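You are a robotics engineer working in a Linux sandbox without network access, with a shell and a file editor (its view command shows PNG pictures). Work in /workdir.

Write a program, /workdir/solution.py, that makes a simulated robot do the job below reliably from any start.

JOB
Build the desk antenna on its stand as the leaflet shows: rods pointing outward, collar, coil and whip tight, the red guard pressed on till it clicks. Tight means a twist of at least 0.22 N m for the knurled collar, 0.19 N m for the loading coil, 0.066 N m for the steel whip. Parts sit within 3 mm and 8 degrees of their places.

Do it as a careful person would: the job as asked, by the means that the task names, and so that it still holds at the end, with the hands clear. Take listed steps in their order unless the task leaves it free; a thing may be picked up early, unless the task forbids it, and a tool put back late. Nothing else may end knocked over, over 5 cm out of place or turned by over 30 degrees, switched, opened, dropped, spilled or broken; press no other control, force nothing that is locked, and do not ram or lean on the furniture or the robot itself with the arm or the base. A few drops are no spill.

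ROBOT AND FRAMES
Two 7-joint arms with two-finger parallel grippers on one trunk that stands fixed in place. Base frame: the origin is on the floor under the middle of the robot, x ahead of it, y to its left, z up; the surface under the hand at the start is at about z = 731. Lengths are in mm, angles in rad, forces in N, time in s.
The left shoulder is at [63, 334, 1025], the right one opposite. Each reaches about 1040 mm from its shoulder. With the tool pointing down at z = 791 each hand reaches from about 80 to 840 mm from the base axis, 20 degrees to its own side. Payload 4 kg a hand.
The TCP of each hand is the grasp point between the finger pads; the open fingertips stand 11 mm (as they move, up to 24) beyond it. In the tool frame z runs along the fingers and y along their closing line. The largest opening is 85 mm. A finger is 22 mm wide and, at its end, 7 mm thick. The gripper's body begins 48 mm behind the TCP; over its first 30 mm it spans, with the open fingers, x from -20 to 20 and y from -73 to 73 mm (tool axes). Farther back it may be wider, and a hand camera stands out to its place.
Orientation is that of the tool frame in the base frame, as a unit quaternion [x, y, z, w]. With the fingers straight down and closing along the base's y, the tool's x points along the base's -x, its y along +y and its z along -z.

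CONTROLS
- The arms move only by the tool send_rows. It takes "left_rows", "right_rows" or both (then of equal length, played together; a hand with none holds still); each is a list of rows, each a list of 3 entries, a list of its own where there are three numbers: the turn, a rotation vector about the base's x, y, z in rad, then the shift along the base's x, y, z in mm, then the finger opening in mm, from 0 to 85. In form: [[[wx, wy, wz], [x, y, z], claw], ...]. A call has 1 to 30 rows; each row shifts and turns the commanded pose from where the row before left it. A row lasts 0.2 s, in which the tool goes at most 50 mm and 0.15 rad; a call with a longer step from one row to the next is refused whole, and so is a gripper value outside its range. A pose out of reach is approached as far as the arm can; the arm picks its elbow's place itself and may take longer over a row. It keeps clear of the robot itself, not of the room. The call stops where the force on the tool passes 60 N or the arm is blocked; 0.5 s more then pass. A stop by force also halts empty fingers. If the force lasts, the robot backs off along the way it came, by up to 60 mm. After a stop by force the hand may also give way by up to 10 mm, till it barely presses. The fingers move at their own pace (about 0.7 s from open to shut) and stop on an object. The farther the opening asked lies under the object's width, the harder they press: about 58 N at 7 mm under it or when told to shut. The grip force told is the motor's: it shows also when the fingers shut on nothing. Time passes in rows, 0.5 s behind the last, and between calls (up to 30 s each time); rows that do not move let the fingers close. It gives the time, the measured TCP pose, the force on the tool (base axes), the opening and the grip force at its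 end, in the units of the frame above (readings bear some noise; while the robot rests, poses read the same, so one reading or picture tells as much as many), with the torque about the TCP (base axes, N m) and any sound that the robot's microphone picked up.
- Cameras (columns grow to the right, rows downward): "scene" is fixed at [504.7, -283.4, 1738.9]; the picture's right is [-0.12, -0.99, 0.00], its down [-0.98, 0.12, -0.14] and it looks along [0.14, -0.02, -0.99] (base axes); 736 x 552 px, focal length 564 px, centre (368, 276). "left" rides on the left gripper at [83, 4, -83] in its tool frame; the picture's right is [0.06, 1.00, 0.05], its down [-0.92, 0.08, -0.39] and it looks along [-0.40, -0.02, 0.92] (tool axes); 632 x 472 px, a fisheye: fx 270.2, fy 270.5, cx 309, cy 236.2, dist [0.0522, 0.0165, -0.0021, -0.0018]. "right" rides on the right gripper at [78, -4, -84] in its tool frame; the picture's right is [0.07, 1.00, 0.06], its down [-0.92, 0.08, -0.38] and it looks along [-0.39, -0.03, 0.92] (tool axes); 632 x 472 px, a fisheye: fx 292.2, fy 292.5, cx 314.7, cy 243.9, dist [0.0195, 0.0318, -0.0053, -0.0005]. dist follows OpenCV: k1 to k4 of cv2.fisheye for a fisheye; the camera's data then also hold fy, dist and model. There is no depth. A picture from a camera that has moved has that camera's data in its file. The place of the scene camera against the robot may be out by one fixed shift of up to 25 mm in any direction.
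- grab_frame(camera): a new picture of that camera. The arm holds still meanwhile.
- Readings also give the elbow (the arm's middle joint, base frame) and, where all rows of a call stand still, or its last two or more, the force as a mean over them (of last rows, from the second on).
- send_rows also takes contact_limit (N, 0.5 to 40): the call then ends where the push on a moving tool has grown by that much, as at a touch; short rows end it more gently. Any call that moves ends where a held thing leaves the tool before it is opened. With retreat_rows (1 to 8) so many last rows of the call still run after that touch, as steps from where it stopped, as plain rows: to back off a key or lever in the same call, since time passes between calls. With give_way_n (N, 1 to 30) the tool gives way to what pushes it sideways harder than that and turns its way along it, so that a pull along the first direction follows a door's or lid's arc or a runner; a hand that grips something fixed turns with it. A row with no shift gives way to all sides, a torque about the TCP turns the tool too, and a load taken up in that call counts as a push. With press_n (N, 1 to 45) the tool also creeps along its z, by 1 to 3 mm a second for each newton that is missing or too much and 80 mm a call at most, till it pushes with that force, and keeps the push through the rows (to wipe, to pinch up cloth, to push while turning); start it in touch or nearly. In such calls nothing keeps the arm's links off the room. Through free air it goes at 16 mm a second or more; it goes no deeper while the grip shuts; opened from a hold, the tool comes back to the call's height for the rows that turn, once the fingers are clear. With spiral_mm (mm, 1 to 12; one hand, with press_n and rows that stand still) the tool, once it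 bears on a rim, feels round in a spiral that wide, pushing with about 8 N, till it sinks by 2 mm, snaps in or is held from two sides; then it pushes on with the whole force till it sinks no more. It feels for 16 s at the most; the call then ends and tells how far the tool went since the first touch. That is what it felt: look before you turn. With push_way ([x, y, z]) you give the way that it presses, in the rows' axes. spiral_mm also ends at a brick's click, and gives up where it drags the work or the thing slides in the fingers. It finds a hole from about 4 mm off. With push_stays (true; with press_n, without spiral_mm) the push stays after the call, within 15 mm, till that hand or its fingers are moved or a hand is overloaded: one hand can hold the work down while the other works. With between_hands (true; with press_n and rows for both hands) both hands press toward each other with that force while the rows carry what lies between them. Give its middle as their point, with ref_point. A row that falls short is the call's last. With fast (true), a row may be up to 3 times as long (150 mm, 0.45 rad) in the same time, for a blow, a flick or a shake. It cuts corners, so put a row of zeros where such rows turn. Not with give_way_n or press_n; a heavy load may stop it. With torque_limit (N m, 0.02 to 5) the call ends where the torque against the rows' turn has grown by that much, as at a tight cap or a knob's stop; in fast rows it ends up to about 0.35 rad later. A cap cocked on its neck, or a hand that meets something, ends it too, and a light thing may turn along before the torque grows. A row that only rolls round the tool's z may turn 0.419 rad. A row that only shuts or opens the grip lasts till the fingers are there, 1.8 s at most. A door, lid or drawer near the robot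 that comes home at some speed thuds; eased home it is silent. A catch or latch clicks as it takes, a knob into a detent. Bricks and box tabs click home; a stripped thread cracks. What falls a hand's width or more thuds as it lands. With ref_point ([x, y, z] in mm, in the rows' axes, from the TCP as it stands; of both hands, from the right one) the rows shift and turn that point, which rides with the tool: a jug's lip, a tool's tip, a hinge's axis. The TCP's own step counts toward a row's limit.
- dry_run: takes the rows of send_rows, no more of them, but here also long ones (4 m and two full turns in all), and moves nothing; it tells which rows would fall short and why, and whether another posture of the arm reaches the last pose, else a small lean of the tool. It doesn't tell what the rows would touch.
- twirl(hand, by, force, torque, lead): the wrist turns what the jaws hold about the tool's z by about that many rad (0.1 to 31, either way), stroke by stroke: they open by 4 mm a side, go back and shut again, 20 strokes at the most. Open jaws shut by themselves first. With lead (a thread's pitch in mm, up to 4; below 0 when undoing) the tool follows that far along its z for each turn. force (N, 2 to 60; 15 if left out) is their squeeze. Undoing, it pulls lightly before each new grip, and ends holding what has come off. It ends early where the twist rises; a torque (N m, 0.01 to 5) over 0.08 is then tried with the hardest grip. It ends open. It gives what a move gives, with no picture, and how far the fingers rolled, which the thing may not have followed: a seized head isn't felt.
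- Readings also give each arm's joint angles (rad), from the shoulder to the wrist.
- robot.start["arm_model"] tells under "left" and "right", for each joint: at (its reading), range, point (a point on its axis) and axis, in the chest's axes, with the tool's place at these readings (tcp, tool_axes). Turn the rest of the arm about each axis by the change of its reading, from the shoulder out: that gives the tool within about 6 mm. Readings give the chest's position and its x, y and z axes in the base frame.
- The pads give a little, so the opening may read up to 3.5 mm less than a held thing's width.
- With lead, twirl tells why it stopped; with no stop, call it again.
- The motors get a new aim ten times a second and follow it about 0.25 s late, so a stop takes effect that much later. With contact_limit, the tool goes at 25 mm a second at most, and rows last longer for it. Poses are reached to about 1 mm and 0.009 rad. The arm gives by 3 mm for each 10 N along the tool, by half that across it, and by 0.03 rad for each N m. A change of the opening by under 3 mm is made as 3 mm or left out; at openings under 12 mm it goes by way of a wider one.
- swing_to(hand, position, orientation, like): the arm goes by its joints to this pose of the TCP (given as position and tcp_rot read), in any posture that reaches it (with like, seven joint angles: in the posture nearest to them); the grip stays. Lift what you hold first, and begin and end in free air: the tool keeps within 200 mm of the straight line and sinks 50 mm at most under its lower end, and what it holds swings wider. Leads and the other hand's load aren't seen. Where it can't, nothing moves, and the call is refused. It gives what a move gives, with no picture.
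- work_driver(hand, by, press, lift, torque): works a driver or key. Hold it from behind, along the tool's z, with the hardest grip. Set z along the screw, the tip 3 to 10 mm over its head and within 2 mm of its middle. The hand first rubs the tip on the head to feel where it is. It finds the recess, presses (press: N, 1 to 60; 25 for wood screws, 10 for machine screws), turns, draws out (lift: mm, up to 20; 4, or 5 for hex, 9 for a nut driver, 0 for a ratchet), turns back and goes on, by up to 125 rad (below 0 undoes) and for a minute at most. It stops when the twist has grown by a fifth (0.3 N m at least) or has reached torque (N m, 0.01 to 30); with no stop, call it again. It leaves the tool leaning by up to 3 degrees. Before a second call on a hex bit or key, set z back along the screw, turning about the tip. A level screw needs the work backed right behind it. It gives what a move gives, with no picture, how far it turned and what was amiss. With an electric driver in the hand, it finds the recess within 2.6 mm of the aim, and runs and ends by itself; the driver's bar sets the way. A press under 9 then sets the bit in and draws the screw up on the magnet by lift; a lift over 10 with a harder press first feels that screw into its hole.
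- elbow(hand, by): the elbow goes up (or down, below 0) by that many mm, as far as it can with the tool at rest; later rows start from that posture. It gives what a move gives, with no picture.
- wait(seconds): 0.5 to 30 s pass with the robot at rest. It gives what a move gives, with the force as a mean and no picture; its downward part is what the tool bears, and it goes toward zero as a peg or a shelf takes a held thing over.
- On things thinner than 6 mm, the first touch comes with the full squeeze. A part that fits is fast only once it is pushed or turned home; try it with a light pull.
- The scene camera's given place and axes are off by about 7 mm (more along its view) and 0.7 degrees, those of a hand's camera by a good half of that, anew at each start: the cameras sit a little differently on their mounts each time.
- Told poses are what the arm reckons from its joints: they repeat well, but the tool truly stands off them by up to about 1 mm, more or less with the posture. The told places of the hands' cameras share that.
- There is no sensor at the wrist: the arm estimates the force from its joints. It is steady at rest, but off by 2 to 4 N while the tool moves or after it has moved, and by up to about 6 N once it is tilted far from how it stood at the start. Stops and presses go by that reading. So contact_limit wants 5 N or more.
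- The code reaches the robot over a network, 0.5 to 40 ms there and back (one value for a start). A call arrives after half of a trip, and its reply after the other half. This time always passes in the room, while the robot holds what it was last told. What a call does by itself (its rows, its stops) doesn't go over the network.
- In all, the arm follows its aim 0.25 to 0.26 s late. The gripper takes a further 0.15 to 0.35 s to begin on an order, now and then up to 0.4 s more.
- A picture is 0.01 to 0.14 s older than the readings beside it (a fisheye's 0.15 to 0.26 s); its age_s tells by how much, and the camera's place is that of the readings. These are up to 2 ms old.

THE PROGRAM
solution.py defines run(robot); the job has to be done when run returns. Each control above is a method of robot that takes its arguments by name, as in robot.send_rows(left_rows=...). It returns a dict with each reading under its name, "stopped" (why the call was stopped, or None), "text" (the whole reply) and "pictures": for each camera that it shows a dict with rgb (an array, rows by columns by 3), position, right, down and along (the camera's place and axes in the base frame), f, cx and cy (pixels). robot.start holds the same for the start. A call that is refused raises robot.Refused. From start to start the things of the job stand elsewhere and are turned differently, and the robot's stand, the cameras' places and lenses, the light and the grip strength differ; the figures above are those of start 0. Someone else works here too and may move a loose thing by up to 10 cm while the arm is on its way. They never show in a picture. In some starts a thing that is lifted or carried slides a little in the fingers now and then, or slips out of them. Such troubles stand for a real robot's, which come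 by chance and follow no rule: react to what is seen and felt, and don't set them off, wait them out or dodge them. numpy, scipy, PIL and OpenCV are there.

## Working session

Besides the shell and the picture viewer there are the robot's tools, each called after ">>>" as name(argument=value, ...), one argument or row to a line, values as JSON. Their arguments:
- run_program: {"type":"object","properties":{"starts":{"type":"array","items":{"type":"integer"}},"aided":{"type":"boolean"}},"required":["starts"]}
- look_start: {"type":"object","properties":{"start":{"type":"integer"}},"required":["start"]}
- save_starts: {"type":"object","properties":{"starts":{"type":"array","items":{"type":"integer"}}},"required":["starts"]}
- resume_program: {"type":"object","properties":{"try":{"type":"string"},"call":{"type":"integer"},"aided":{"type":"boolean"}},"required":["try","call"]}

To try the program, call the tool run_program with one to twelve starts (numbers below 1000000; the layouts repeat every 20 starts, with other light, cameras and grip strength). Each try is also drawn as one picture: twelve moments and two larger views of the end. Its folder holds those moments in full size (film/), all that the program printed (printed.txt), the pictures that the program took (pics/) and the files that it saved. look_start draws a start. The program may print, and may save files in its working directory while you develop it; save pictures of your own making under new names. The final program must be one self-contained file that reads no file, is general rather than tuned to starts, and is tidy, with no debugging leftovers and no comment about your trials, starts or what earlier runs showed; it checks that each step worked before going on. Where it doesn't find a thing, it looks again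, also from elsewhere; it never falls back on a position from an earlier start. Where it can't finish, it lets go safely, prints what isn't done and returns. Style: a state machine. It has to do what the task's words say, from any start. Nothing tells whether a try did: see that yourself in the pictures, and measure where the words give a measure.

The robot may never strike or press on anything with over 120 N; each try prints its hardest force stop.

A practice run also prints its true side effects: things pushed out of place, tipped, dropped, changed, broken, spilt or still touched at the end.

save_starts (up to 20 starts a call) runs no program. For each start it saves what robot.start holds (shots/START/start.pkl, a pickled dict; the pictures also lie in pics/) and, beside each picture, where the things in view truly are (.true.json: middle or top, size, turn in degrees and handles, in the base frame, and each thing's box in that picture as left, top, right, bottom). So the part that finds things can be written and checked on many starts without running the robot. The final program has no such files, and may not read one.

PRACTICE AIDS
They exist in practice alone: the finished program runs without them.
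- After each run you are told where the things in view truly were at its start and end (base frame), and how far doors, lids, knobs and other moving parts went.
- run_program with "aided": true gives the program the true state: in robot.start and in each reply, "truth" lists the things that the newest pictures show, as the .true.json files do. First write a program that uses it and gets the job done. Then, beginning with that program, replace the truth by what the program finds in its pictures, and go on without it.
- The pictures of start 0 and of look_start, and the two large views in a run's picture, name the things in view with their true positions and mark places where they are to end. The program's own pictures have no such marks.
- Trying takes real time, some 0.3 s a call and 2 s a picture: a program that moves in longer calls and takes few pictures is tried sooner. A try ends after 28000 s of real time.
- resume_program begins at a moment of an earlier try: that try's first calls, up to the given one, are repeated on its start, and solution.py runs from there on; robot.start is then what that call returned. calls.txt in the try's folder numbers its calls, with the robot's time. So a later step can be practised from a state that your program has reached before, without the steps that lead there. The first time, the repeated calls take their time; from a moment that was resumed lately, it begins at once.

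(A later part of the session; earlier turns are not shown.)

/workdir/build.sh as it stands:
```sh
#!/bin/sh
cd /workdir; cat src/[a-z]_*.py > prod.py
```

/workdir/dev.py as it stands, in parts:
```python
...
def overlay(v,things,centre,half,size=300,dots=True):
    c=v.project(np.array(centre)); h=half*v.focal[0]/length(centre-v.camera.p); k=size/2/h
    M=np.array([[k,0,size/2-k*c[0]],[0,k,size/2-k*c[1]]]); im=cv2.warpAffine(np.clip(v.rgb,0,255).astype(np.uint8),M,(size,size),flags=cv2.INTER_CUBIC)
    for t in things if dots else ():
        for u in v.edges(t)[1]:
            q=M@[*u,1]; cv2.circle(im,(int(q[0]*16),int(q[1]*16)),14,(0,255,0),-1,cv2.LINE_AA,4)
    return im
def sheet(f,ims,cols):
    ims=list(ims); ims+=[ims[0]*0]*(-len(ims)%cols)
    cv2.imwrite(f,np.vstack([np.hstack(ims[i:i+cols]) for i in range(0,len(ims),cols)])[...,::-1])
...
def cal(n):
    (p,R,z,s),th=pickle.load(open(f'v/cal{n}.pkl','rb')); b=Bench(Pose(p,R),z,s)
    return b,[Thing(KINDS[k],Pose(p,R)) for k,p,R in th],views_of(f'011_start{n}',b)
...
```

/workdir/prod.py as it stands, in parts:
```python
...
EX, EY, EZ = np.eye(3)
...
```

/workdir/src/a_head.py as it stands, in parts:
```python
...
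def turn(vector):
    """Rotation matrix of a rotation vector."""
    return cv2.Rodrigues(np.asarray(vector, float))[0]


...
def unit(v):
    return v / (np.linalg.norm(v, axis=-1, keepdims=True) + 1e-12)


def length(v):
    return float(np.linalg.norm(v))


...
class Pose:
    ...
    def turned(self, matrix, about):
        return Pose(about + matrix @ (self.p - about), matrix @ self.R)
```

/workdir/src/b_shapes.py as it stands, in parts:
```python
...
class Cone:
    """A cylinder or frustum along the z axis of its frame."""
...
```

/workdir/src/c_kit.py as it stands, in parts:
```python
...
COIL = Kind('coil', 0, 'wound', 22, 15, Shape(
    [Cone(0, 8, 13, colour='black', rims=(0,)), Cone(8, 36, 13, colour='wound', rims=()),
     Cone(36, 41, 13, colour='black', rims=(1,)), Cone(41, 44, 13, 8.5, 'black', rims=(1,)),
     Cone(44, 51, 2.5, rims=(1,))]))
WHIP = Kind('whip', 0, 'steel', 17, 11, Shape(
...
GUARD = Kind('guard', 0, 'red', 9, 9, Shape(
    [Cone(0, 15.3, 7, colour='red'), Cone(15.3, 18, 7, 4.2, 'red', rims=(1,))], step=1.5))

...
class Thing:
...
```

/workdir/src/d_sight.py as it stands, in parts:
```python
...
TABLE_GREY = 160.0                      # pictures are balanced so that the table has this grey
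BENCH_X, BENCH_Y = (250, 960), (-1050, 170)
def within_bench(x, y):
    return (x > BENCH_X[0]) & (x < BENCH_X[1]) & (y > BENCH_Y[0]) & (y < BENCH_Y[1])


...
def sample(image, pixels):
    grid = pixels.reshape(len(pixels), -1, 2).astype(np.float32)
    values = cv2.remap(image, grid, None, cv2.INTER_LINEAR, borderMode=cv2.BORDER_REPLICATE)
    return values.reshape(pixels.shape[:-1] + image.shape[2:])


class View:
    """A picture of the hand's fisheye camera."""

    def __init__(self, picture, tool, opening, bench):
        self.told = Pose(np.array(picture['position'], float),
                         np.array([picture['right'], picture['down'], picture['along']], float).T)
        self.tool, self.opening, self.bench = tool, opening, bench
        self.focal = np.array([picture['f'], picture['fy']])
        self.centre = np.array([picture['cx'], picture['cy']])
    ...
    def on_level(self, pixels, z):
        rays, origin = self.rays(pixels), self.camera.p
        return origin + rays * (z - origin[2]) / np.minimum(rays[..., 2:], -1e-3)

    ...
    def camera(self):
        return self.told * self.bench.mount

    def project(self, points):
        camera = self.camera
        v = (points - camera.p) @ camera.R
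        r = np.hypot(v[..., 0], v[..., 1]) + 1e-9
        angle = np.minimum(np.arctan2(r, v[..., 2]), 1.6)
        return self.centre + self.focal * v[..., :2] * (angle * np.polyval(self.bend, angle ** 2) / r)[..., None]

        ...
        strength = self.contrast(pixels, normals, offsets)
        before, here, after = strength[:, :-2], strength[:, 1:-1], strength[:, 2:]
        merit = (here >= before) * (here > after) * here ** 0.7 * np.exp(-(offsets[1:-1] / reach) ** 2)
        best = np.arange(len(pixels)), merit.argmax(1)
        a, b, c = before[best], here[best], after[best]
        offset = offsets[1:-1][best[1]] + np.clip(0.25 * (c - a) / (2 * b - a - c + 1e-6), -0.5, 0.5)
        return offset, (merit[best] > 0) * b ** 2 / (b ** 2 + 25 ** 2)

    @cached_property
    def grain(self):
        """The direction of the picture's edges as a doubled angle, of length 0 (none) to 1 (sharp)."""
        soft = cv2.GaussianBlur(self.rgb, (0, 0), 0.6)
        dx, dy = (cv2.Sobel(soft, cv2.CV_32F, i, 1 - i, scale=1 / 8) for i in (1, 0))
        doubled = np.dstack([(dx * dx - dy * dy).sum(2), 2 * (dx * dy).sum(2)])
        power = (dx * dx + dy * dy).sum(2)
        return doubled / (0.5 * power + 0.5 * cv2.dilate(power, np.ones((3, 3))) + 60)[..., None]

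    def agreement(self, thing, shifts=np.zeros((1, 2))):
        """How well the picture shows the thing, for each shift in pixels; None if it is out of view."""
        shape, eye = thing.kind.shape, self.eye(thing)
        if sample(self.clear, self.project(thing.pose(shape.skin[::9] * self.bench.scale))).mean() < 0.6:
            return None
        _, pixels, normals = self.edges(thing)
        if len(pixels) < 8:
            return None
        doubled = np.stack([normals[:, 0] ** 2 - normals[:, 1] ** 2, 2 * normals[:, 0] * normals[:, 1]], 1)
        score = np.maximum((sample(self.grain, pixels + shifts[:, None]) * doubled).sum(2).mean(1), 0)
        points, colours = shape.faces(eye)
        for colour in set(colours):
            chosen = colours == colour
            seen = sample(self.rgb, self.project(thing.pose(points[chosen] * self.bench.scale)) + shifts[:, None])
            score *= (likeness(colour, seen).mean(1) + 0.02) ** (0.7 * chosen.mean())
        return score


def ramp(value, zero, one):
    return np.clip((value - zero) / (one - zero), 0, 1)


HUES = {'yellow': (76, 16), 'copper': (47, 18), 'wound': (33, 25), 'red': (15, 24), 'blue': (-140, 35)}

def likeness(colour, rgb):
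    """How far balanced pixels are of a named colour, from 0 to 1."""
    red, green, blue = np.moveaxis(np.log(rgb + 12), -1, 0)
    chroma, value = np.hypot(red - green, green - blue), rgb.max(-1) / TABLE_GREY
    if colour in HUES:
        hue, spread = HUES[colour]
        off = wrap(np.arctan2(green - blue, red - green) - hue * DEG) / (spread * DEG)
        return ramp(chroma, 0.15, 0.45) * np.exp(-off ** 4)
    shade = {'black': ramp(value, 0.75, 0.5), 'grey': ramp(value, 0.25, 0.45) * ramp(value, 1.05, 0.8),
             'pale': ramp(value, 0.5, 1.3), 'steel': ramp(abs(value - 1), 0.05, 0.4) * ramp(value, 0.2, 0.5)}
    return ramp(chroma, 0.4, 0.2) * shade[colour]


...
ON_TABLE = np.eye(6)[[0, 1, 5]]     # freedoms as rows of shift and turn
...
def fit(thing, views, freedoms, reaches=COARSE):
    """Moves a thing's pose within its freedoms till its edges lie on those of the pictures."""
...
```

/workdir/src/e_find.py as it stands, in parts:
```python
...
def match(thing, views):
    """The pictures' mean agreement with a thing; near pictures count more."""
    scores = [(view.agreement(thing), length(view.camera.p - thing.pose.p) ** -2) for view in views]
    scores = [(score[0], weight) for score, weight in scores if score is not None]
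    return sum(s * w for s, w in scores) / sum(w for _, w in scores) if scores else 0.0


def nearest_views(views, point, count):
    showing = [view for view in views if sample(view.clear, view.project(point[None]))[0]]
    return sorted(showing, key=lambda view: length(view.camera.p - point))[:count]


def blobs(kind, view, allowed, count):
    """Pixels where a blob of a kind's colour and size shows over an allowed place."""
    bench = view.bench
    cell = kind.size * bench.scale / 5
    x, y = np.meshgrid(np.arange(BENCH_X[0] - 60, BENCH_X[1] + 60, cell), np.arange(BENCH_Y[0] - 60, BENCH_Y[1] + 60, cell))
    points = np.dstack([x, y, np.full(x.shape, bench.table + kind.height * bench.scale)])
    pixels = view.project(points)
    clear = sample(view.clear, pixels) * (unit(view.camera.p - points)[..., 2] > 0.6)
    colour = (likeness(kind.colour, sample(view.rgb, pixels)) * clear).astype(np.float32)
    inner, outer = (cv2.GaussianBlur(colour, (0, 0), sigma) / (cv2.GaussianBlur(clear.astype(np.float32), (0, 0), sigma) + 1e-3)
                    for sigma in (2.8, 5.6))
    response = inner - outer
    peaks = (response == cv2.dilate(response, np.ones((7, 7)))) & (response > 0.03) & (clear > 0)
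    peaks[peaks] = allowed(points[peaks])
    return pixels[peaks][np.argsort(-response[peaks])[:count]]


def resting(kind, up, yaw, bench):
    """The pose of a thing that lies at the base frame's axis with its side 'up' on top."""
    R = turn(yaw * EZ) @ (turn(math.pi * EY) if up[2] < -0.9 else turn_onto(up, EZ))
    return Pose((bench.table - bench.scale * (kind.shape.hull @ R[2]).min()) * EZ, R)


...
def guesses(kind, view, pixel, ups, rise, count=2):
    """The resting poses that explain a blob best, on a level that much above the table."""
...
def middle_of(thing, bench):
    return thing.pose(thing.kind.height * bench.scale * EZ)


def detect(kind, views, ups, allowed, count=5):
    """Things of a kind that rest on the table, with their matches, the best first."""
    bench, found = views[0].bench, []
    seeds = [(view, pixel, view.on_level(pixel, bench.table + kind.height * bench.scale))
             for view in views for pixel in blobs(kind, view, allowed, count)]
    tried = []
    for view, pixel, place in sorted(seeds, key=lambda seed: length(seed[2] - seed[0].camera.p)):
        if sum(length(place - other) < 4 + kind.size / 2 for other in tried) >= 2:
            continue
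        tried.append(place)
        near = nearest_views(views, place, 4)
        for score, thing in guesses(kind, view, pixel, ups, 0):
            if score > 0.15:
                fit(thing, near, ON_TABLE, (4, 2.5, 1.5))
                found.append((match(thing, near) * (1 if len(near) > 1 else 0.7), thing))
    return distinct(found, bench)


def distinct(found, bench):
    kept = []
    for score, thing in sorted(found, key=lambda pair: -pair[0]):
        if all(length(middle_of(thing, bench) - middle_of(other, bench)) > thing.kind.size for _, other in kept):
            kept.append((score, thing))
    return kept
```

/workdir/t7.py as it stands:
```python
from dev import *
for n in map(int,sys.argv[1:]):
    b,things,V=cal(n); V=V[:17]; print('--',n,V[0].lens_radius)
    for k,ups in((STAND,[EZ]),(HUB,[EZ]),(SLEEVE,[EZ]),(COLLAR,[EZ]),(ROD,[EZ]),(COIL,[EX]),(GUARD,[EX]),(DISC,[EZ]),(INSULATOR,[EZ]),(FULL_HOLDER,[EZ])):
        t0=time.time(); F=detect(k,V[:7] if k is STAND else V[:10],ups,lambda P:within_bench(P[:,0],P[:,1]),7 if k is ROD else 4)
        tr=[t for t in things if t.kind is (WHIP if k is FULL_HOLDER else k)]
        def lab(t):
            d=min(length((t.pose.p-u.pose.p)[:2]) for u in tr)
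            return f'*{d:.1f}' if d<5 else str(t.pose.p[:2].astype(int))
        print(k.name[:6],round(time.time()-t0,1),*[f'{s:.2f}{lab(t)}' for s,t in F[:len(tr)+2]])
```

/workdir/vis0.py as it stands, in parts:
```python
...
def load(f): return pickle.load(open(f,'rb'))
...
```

View /workdir/v/a6.png

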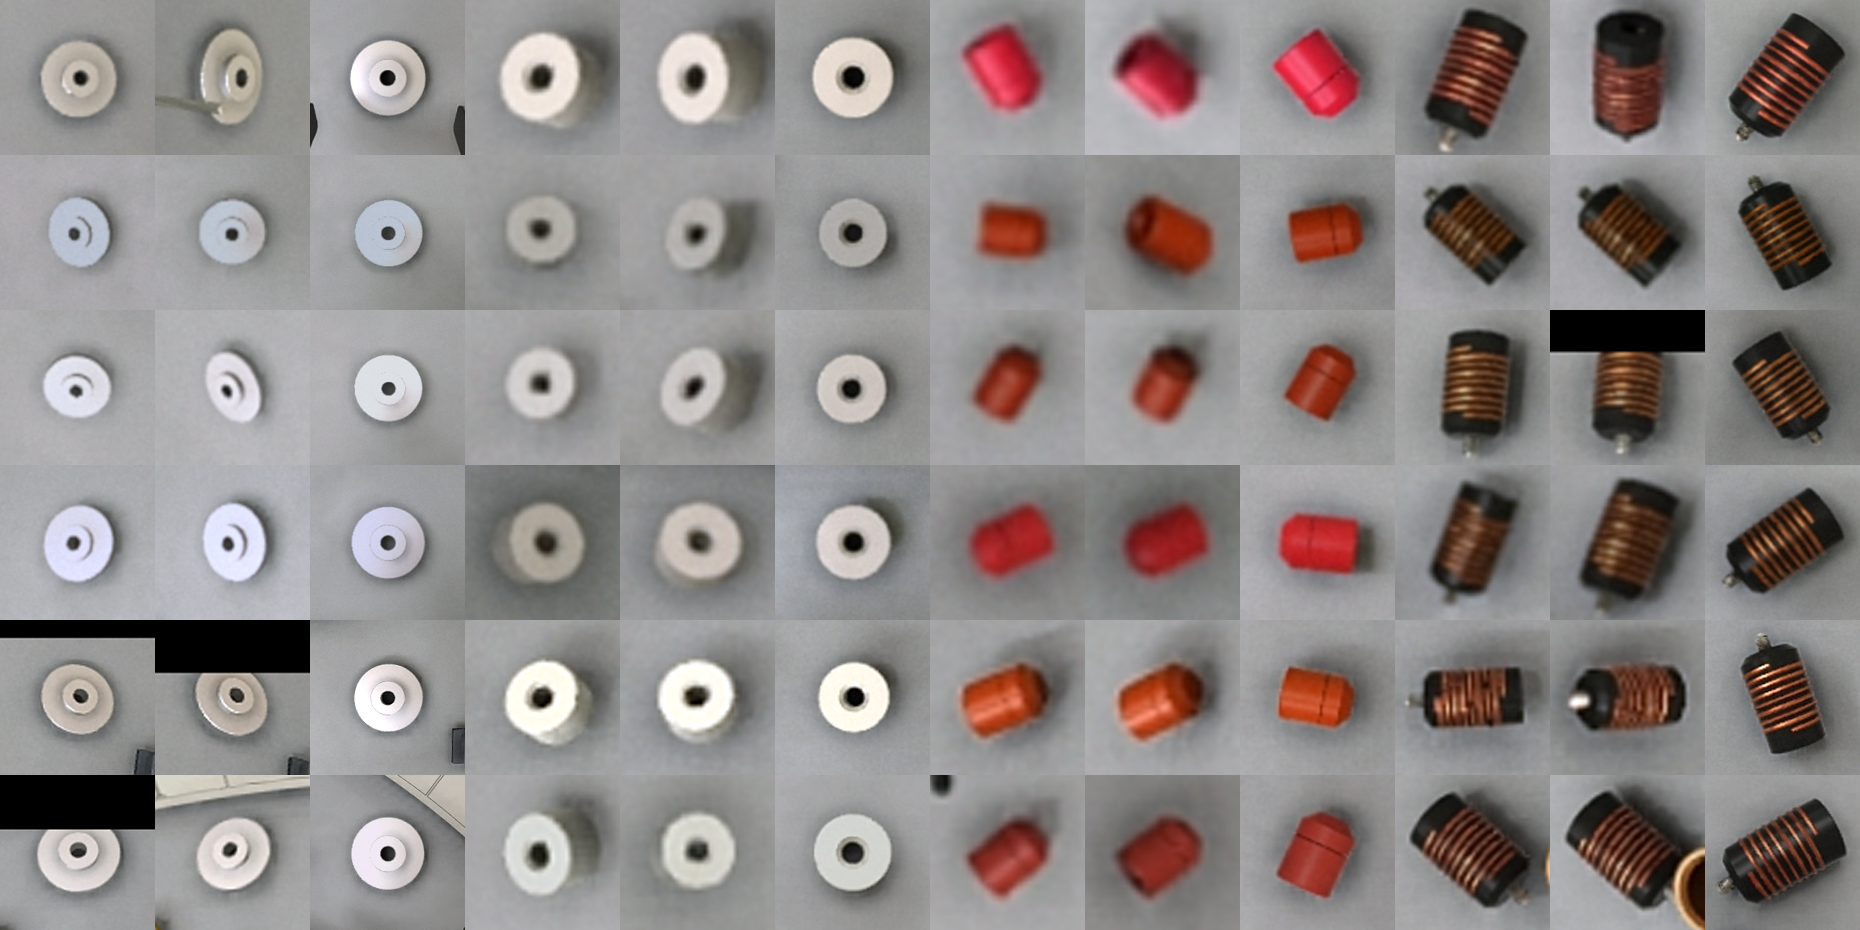

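```bash
cd /workdir && cat > ed.py <<'E'
def sub(f,*pairs):
    f='/workdir/src/'+f if '/' not in f else f; s=open(f).read()
    for a,b in zip(pairs[::2],pairs[1::2]):
        if isinstance(a,tuple):
            assert s.count(a[0])==1,(s.count(a[0]),a[0]); i=s.index(a[0]); j=s.index(a[1],i+1) if a[1] else len(s); s=s[:i]+b+s[j:]
        else:
            assert s.count(a)==1,(s.count(a),a); s=s.replace(a,b)
    open(f,'w').write(s)
E
python3 - <<'E'
from ed import sub
sub('d_sight.py',
('    @cached_property\n    def grain','    def agreement'),'''    @cached_property
    def grain(self):
        return grain_of(self.rgb)

''',
'''class View:''','''def grain_of(rgb):
    """The direction of a picture's edges as a doubled angle, of length 0 (none) to 1 (sharp)."""
    soft = cv2.GaussianBlur(rgb, (0, 0), 0.6)
    dx, dy = (cv2.Sobel(soft, cv2.CV_32F, i, 1 - i, scale=1 / 8) for i in (1, 0))
    doubled = np.dstack([(dx * dx - dy * dy).sum(2), 2 * (dx * dy).sum(2)])
    power = (dx * dx + dy * dy).sum(2)
    return doubled / (0.5 * power + 0.5 * cv2.dilate(power, np.ones((3, 3))) + 60)[..., None]


class View:''',
"{'yellow': (76, 16), 'copper': (47, 18), 'wound': (33, 25), 'red': (15, 24), 'blue': (-140, 35)}",
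"{'yellow': (78, 25), 'copper': (45, 30), 'wound': (36, 40), 'red': (8, 45), 'blue': (-140, 50)}",
"'pale': ramp(value, 0.5, 1.3)","'pale': ramp(value, 0.4, 1.0)")
sub('c_kit.py',
"[Cone(0, 15.3, 7, colour='red'), Cone(15.3, 18, 7, 4.2, 'red', rims=(1,))], step=1.5))",
"[Cone(0, 11, 7, colour='red'), Cone(11, 15, 7, colour='red', rims=(1,)), Cone(15, 18, 7, 4.2, 'red', rims=(1,))],\n    [Cone(0, 10, 2.8, rims=(0,))], step=1.0))",
"     Cone(44, 51, 2.5, rims=(1,))]))","     Cone(44, 51, 2.5, rims=(1,))], [Cone(0, 10, 3.5, rims=(0,))], step=1.4))")
sub('e_find.py',
("def blobs(","def resting("),'''def ring_response(rgb, radius):
    x, y = np.meshgrid(*[np.arange(-radius - 3, radius + 4, dtype=np.float32)] * 2)
    ring = np.exp(-((np.hypot(x, y) - radius) / 1.2) ** 2) / (x * x + y * y + 1e-3) / (4 * math.pi * radius)
    grain = grain_of(rgb)
    return cv2.filter2D(grain[..., 0], -1, ring * (x * x - y * y)) + cv2.filter2D(grain[..., 1], -1, ring * 2 * x * y)


def blobs(kind, view, allowed, count):
    """Pixels where a blob of a kind's colour and size shows over an allowed place."""
    bench = view.bench
    cell = kind.size * bench.scale / 7
    x, y = np.meshgrid(*(np.arange(low - 100, high + 100, cell, np.float32) for low, high in (BENCH_X, BENCH_Y)))
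    points = np.dstack([x, y, np.full(x.shape, bench.table + kind.height * bench.scale)])
    steep = unit(view.camera.p - points)[..., 2] > 0.6
    if not steep.any():
        return np.zeros((0, 2))
    window = np.ix_(steep.any(1), steep.any(0))
    points = points[window]
    pixels = view.project(points)
    rgb, clear = sample(view.rgb, pixels), (sample(view.clear, pixels) * steep[window]).astype(np.float32)
    colour = likeness(kind.colour, rgb).astype(np.float32) * clear
    inner, outer = (cv2.GaussianBlur(colour, (0, 0), sigma) / (cv2.GaussianBlur(clear, (0, 0), sigma) + 1e-3)
                    for sigma in (4, 8))
    response = inner - outer if kind.colour in HUES else ring_response(rgb, 7) * inner
    peaks = (response == cv2.dilate(response, np.ones((9, 9)))) & (response > 0.04) & (clear > 0)
    peaks[peaks] = allowed(points[peaks])
    return pixels[peaks][np.argsort(-response[peaks])[:count]]


''',
("    tried = []","    return distinct"),'''    tried = []
    for view, pixel, place in sorted(seeds, key=lambda seed: length(seed[2] - seed[0].camera.p)):
        if sum(length(place - other) < 4 + kind.size / 2 for other in tried) >= 2:
            continue
        near = nearest_views(views, place, 4)
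        for score, thing in guesses(kind, view, pixel, ups, 0):
            tried.append(place)
            if score > 0.15:
                fit(thing, near, ON_TABLE, (4, 2.5, 1.5))
                found.append((match(thing, near) * (1 if len(near) > 1 else 0.7), thing))
''',
"def distinct(",'''def reversed_copy(thing, bench):
    """A lying thing turned end for end about the middle of its body."""
    return Thing(thing.kind, thing.pose.turned(turn(math.pi * thing.pose.R[:, 0]), middle_of(thing, bench)))


def distinct(''')
E
./build.sh; cat >> t7.py <<'E'
    b,things,V=cal(n)
    for t in things:
        if t.kind in(COIL,GUARD):
            for m in 1,3:
                vs=nearest_views(V,middle_of(t,b),m); print('  ends',t.kind.name,[round(float(match(fit(u,vs,ON_TABLE),vs)),2) for u in (t,reversed_copy(t,b))],end='')
    print()
E
sed -i "s/print(k.name\[:6\],round(time.time()-t0,1),\(.*\)F\[:len(tr)+2\]\])/print(k.name[:4],round(time.time()-t0),\1F[:len(tr)+1]],end=' | ')/" t7.py; python3 t7.py 1 2 3 > v/o1 2>&1 & python3 t7.py 4 9 15 > v/o2 2>&1; wait; cat v/o1 v/o2
```

```text
-- 1 359
stan 1 0.52*0.3 0.02[ 452 -645] | hub 1 0.42*0.9 | slee 0 0.64*0.3 0.06[ 650 -255] | coll 1 0.64*0.3 0.13[ 493 -848] | rod 13 0.53*0.1 0.52*0.1 0.49*0.4 0.46*0.4 | coil 3 0.44*0.8 0.11[713  31] | guar 3 0.40*1.2 0.12[746  38] | disc 1 0.60*0.8 0.22[ 810 -224] | insu 1 0.58*0.2 0.39[769 153] | whip 0 0.39*0.6 0.07[ 546 -359] |   ends coil [0.42, 0.33]  ends coil [0.46, 0.33]  ends guard [0.33, 0.08]  ends guard [0.41, 0.29]
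-- 2 348
stan 1 0.53*0.5 | hub 1 0.37*0.6 | slee 1 0.68*0.2 0.04[ 554 -117] | coll 1 0.72*0.3 0.15[ 647 -499] | rod 10 0.48*0.4 0.35*0.2 0.34*0.2 0.30*0.4 | coil 3 0.50*0.2 0.13[ 454 -515] | guar 3 0.26[ 691 -530] 0.16[ 455 -513] | disc 1 0.56*0.2 0.22[ 553 -121] | insu 1 0.48*0.7 0.16[450 -95] | whip 1 0.39*1.2 0.09[ 518 -615] |   ends coil [0.49, 0.3]  ends coil [0.41, 0.37]  ends guard [0.27, 0.3]  ends guard [0.3, 0.37]
-- 3 343
stan 1 0.51*0.3 | hub 1 0.41*0.3 | slee 0 0.66*0.2 | coll 1 0.67*0.4 0.14[ 551 -131] | rod 8 0.47*0.1 0.43*0.2 0.42*0.4 0.41*0.1 | coil 3 0.31[ 761 -153] 0.10[ 676 -411] | guar 3 0.46*0.2 0.14[ 779 -154] | disc 1 0.57*0.7 0.23[738  74] | insu 2 0.47*0.4 0.20[370 -66] | whip 1 0.40*0.4 0.08[681  -1] |   ends coil [0.4, 0.31]  ends coil [0.38, 0.33]  ends guard [0.23, 0.26]  ends guard [0.15, 0.27]
-- 4 329
stan 1 0.54*0.5 | hub 1 0.39*0.6 | slee 0 0.61*0.2 | coll 1 0.66*0.6 0.10[ 435 -418] | rod 10 0.43*0.4 0.40*0.1 0.34*0.7 0.33*0.5 0.08[ 314 -770] | coil 3 0.43*0.5 0.07[ 649 -151] | guar 3 0.35[ 758 -436] 0.14[638  25] | disc 1 0.55*0.0 0.21[ 548 -181] | insu 1 0.67*0.3 0.23[759 -85] | whip 1 0.44*0.4 0.05[ 622 -546] |   ends coil [0.5, 0.4]  ends coil [0.47, 0.37]  ends guard [0.28, 0.05]  ends guard [0.35, 0.16]
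-- 9 320
stan 1 0.50*0.5 | hub 1 0.42*0.3 | slee 1 0.62*0.4 0.09[ 703 -524] | coll 1 0.56*1.0 0.16[ 631 -311] | rod 8 0.49*0.3 0.49*0.2 0.48*0.2 0.38*0.4 0.06[821  71] | coil 3 0.48*0.2 0.12[791  55] | guar 3 0.39*0.1 0.17[ 688 -515] | disc 1 0.63*0.3 0.29[862 156] | insu 1 0.71*0.3 0.40[ 599 -542] | whip 1 0.31*0.1 0.15[ 543 -596] |   ends coil [0.41, 0.3]  ends coil [0.45, 0.33]  ends guard [0.32, 0.14]  ends guard [0.38, 0.3]
-- 15 331
stan 1 0.53*0.5 | hub 1 0.50*0.6 | slee 0 0.49*0.1 | coll 1 0.65*0.1 0.10[ 724 -574] | rod 11 0.51*0.1 0.50*0.2 0.43*0.3 0.43*0.1 | coil 2 0.34[ 695 -231] 0.03[ 725 -252] | guar 3 0.35*0.2 0.16[ 725 -214] | disc 1 0.62*0.2 0.20[ 707 -121] | insu 1 0.54*0.4 0.40[ 835 -408] | whip 1 0.38*0.2 0.16[522 133] |   ends coil [0.33, 0.23]  ends coil [0.37, 0.27]  ends guard [0.41, 0.05]  ends guard [0.41, 0.25]
```

```bash
cd /workdir && cat > t8.py <<'E'
from dev import *
ims=[]
for n in (1,2,3,4,9,15):
    b,things,V=cal(n)
    t=[t for t in things if t.kind is GUARD][0]; m=middle_of(t,b); vs=nearest_views(V,m,1)
    ims.append(overlay(vs[0],[t],m,15,200))
    for u in (reversed_copy(t,b),t):
        fit(u,vs,ON_TABLE); ims.append(overlay(vs[0],[u],m,15,200))
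sheet('v/a6.png',ims,9)
E
python3 t8.py
```

```text
(no output)
```

View /workdir/v/a6.png

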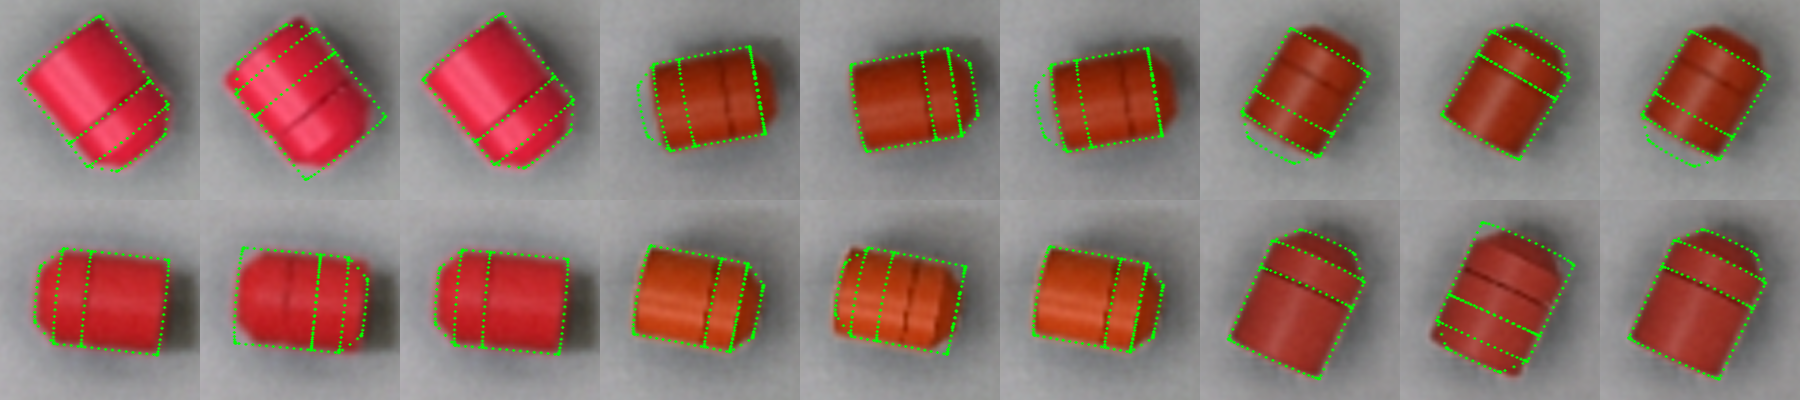

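```bash
cd /workdir && python3 - <<'E'
from ed import sub
sub('c_kit.py',
"[Cone(0, 11, 7, colour='red'), Cone(11, 15, 7, colour='red', rims=(1,)), Cone(15, 18, 7, 4.2, 'red', rims=(1,))],",
"[Cone(0, 15.3, 7, colour='red', rims=(0,)), Cone(15.3, 18, 7, 4.2, 'red', rims=(1,))],")
sub('e_find.py',
"def distinct(",'''def outline_match(thing, views):
    """How well the red in the pictures fills the outline of a convex thing."""
    scores = []
    for view in views:
        outline = view.project(thing.pose(thing.kind.shape.hull * view.bench.scale))
        corner = outline.min(0) - 5
        columns, rows = (4 * (outline.max(0) + 5 - corner)).astype(int)
        inside = cv2.fillConvexPoly(np.zeros((rows, columns), np.uint8),
                                    cv2.convexHull(np.round(4 * (outline - corner)).astype(np.int32)), 1)
        rgb = sample(view.rgb, corner + np.dstack(np.meshgrid(np.arange(columns), np.arange(rows))) / 4)
        redness = (rgb[..., 0] - rgb[..., 1]) / (rgb[..., 0] + 20)
        scores.append(np.corrcoef(inside.ravel(), redness.ravel())[0, 1])
    return float(np.mean(scores))


def distinct(''')
E
./build.sh; cat > t8.py <<'E'
from dev import *
for n in (1,2,3,4,9,15):
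    b,things,V=cal(n)
    t=[t for t in things if t.kind is GUARD][0]; m=middle_of(t,b); o=[]
    for vs in nearest_views(V,m,1),nearest_views(V,m,3),nearest_views(V[:10],m,3):
        us=[fit(u,vs,ON_TABLE) for u in (Thing(t.kind,t.pose),reversed_copy(t,b))]
        o+=[np.array([outline_match(u,vs) for u in us])*100,np.array([match(u,vs) for u in us])]
    print(n,*o)
E
python3 t8.py
```

```text
1 [95.67 93.04] [0.67 0.52] [94.86 92.87] [0.58 0.41] [90.92 91.4 ] [0.44 0.49]
2 [92.32 95.3 ] [0.43 0.61] [90.94 94.9 ] [0.41 0.61] [92.41 90.94] [0.53 0.5 ]
3 [92.85 95.32] [0.5  0.65] [91.38 93.2 ] [0.44 0.53] [92.17 91.29] [0.53 0.63]
4 [94.48 91.18] [0.6  0.57] [94.28 92.34] [0.61 0.53] [93.64 92.86] [0.63 0.44]
9 [95.66 91.87] [0.56 0.37] [94.7  92.52] [0.52 0.32] [93.32 92.68] [0.55 0.45]
15 [96.26 93.09] [0.62 0.49] [95.19 92.31] [0.58 0.43] [92.55 91.85] [0.5  0.42]
```

```bash
cd /workdir && python3 - <<'E'
from ed import sub
sub('d_sight.py',
"    def agreement(",'''    @cached_property
    def bare(self):
        """1 where the picture shows the bare table: the wide, smooth, grey area."""
        shade = np.log(cv2.GaussianBlur(self.rgb, (0, 0), 1.0) + 12)
        slope = np.sqrt(sum((cv2.Sobel(shade, cv2.CV_32F, i, 1 - i, scale=1 / 8) ** 2).mean(2) for i in (0, 1)))
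        plain = (np.ptp(shade, axis=2) < 0.14) & (self.rgb.max(2) > 0.55 * TABLE_GREY) & (self.clear > 0)
        smooth = cv2.erode((plain & (slope < 0.022)).astype(np.uint8), np.ones((5, 5), np.uint8))
        count, labels = cv2.connectedComponents(smooth, connectivity=4)
        pixels = np.argwhere(smooth[::4, ::4]) * 4
        x, y, _ = self.on_level(pixels[:, ::-1], self.bench.table).T
        areas = 16 * np.bincount(labels[tuple(pixels[within_bench(x, y)].T)], minlength=count)
        return cv2.dilate((areas > 9000)[labels].astype(np.uint8), np.ones((5, 5), np.uint8))

    def agreement(''')
E
./build.sh; cat > t9.py <<'E'
from dev import *
ims=[];maps=[]
for n in (1,2,3,4,9,15):
    b,things,V=cal(n); t0=time.time()
    v=V[4]; im=v.rgb.copy(); im[v.bare>0]*=[.6,1,.6]; ims.append(cv2.resize(np.clip(im,0,255).astype(np.uint8),(320,240),interpolation=cv2.INTER_AREA))
    x,y=np.meshgrid(np.arange(1150,150,-5.),np.arange(400,-1200,-5.),indexing='ij'); P=np.stack([x.ravel(),y.ravel(),0*x.ravel()],1); H=np.zeros(len(P)); alive=np.arange(len(P))
    for h in np.arange(2,320,6.):
        for v in V[:17]:
            if len(alive): 
                u=v.project(P[alive]+(b.table+h)*EZ); k=np.concatenate([sample(v.bare,u[i:i+30000]) for i in range(0,len(u),30000)]); alive=alive[k==0]
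        H[alive]=h+6
    m=cv2.applyColorMap(np.clip(H.reshape(x.shape)*1.2,0,255).astype(np.uint8),cv2.COLORMAP_TURBO)[...,::-1]; maps.append(np.pad(m,((0,40),(0,0),(0,0)))); print(time.time()-t0)
big=[cv2.resize(m[:200],(640,400),interpolation=cv2.INTER_NEAREST) for m in maps]
cv2.imwrite('v/a7.png',np.vstack([np.hstack(ims),np.hstack(big[:3]),np.hstack(big[3:])])[...,::-1])
E
python3 t9.py
```

```text
2.450606346130371
2.1799979209899902
2.147331714630127
2.435256242752075
2.409195899963379
2.3693408966064453
```

View /workdir/v/a7.png

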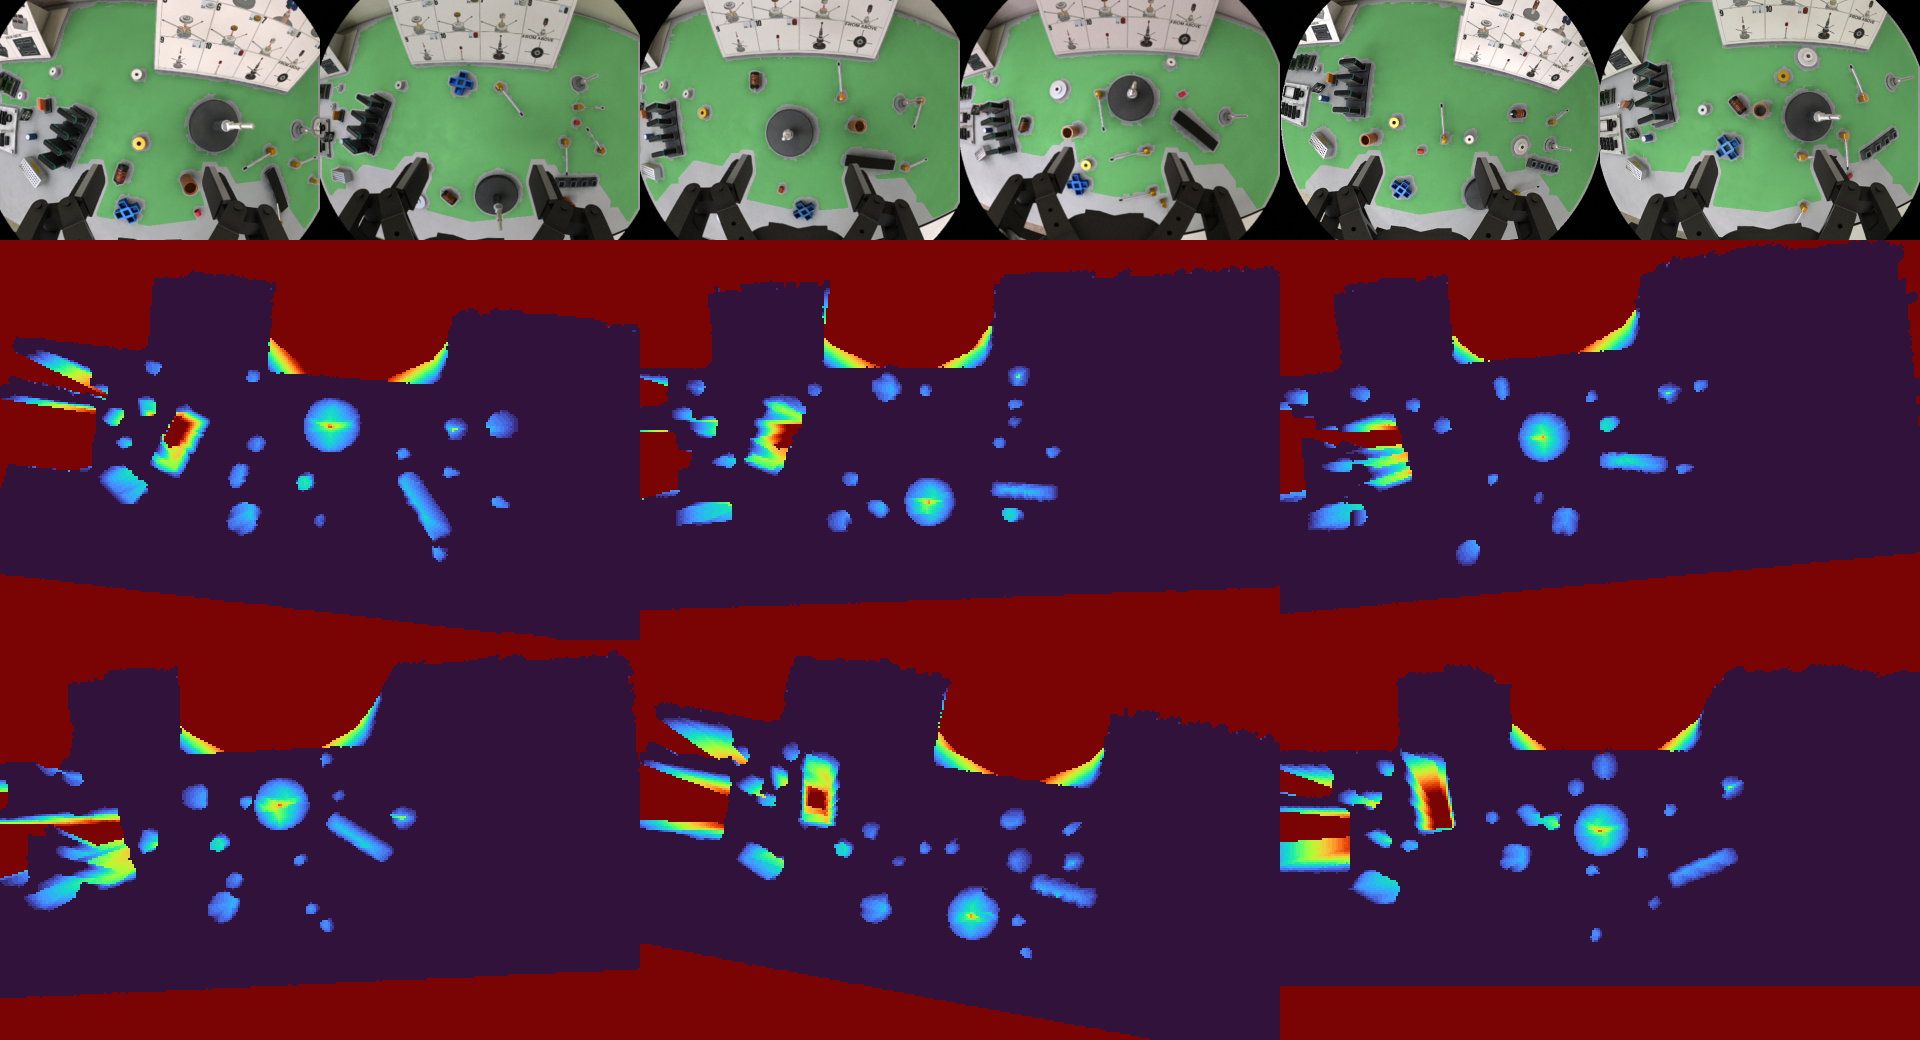

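```bash
cd /workdir
python3 - <<'E'
from dev import *
for f in sorted(glob.glob('runs/011_start2/p*.pkl'))[:24]:
    l=pickle.load(open(f,'rb'))[1]; print(f[-16:-4],l['right_joint angles'],l['right_elbow'])
for n in range(0,20,2):
    s=pickle.load(open(f'shots/{n}/start.pkl','rb')); print(s['left_position'],s['right_position'],s['right_joint angles'][2::2])
print([(j['point'],j['axis'],j['at']) for j in s['arm_model']['right']['joints']][:2] if 'joints' in s['arm_model']['right'] else s['arm_model']['right'].keys(), s['chest position'])
E
```

```text
right_survey [-1.346, 0.909, -1.319, 1.18, 0.869, 1.621, 0.234] [124.0, -651.9, 1288.0]
right_survey [-1.03, 0.632, -1.398, 1.688, 0.637, 1.372, -0.478] [176.0, -543.9, 1368.1]
right_survey [-0.11, 0.665, -1.175, 1.487, 0.614, 1.401, -1.093] [311.9, -367.0, 1360.0]
right_survey [0.161, 0.813, -0.955, 1.166, 0.995, 1.253, -1.089] [359.9, -288.9, 1318.1]
right_survey [-0.536, 0.681, -1.127, 1.524, 0.902, 1.028, -0.764] [278.8, -471.0, 1354.9]
right_survey [-1.016, 0.824, -1.236, 1.384, 0.857, 1.066, -0.218] [213.1, -594.0, 1315.0]
right_survey [-1.127, 1.075, -1.265, 0.775, 0.862, 1.347, 0.394] [207.9, -665.9, 1230.0]
07_right_cal [-0.637, 0.581, -1.264, 1.833, 0.595, 1.18, -0.785] [236.0, -471.8, 1380.0]
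08_right_cal [-1.012, 0.625, -1.318, 1.829, 0.648, 1.216, -0.473] [179.1, -539.9, 1369.9]
09_right_cal [-0.702, 0.696, -1.196, 1.728, 0.691, 1.213, -0.642] [257.0, -507.9, 1351.1]
10_right_cal [0.476, 0.426, 0.634, 1.773, -0.286, 1.037, -2.1] [220.8, -254.1, 1406.1]
11_right_cal [-0.187, 0.407, -0.291, 1.751, 0.14, 1.004, -1.319] [220.9, -365.9, 1411.7]
12_right_cal [-0.757, 0.979, -1.583, 1.731, 0.99, 1.492, 0.281] [303.1, -576.0, 1265.0]
13_right_cal [-0.721, 1.175, -1.801, 1.731, 1.143, 1.721, 1.346] [341.0, -593.8, 1193.0]
4_right_tilt [-0.438, 0.934, -1.447, 1.784, 1.117, 1.751, 0.372] [357.8, -481.9, 1279.9]
5_right_tilt [-1.082, 0.457, -1.415, 2.307, 1.279, 0.548, -1.23] [135.0, -494.2, 1404.9]
6_right_tilt [-0.998, 0.73, -1.157, 1.775, 0.258, 1.031, -1.705] [202.0, -567.1, 1343.0]
t_close_coil [-0.459, 0.935, -1.258, 2.063, 1.079, 1.047, -1.037] [356.3, -486.8, 1278.8]
t_close_disc [-0.218, 0.951, -1.244, 2.042, 1.096, 1.047, -1.037] [389.1, -413.1, 1273.8]
close_collar [-0.264, 1.035, -1.201, 1.77, 1.072, 1.155, -0.89] [403.9, -432.9, 1245.1]
ht_close_hub [-0.208, 1.346, -1.279, 0.723, 1.204, 1.555, 0.48] [458.1, -424.0, 1125.0]
ht_close_rod [-0.424, 1.312, -1.285, 0.897, 1.196, 1.518, 0.36] [425.0, -505.9, 1137.9]
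_close_guard [-0.78, 1.21, -1.197, 1.222, 1.091, 1.375, -0.62] [332.0, -612.0, 1178.9]
ht_close_rod [-0.869, 1.114, -1.22, 1.545, 1.086, 1.267, -0.815] [295.0, -623.0, 1216.0]
[543.4, -14.9, 1068.0] [545.8, -468.8, 1013.3] [0.956, -0.49, -2.464]
[451.2, -87.5, 1086.4] [431.1, -473.6, 1084.1] [0.955, -0.22, -2.524]
[541.9, -39.0, 1065.2] [468.0, -549.0, 1013.0] [0.616, -0.251, -2.414]
[451.6, -85.4, 1078.4] [414.4, -560.6, 1099.0] [0.593, -0.157, -2.403]
[372.8, -51.1, 999.9] [446.6, -600.7, 1015.8] [0.384, -0.161, -2.386]
[372.7, -50.7, 1002.4] [419.9, -501.7, 1084.2] [0.829, -0.185, -2.491]
[375.0, -32.2, 1086.1] [368.3, -549.7, 1084.6] [0.431, -0.07, -2.443]
[375.9, -14.8, 1015.1] [381.3, -572.6, 994.5] [0.311, -0.091, -2.395]
[373.6, -46.5, 1017.6] [431.8, -454.9, 1099.3] [1.122, -0.253, -2.525]
[375.5, -22.6, 1051.3] [435.1, -460.5, 1057.2] [0.998, -0.25, -2.524]
dict_keys(['at', 'range', 'point', 'axis', 'slides', 'tcp', 'tool_axes']) [0.1, 0.1, 1024.8]
```

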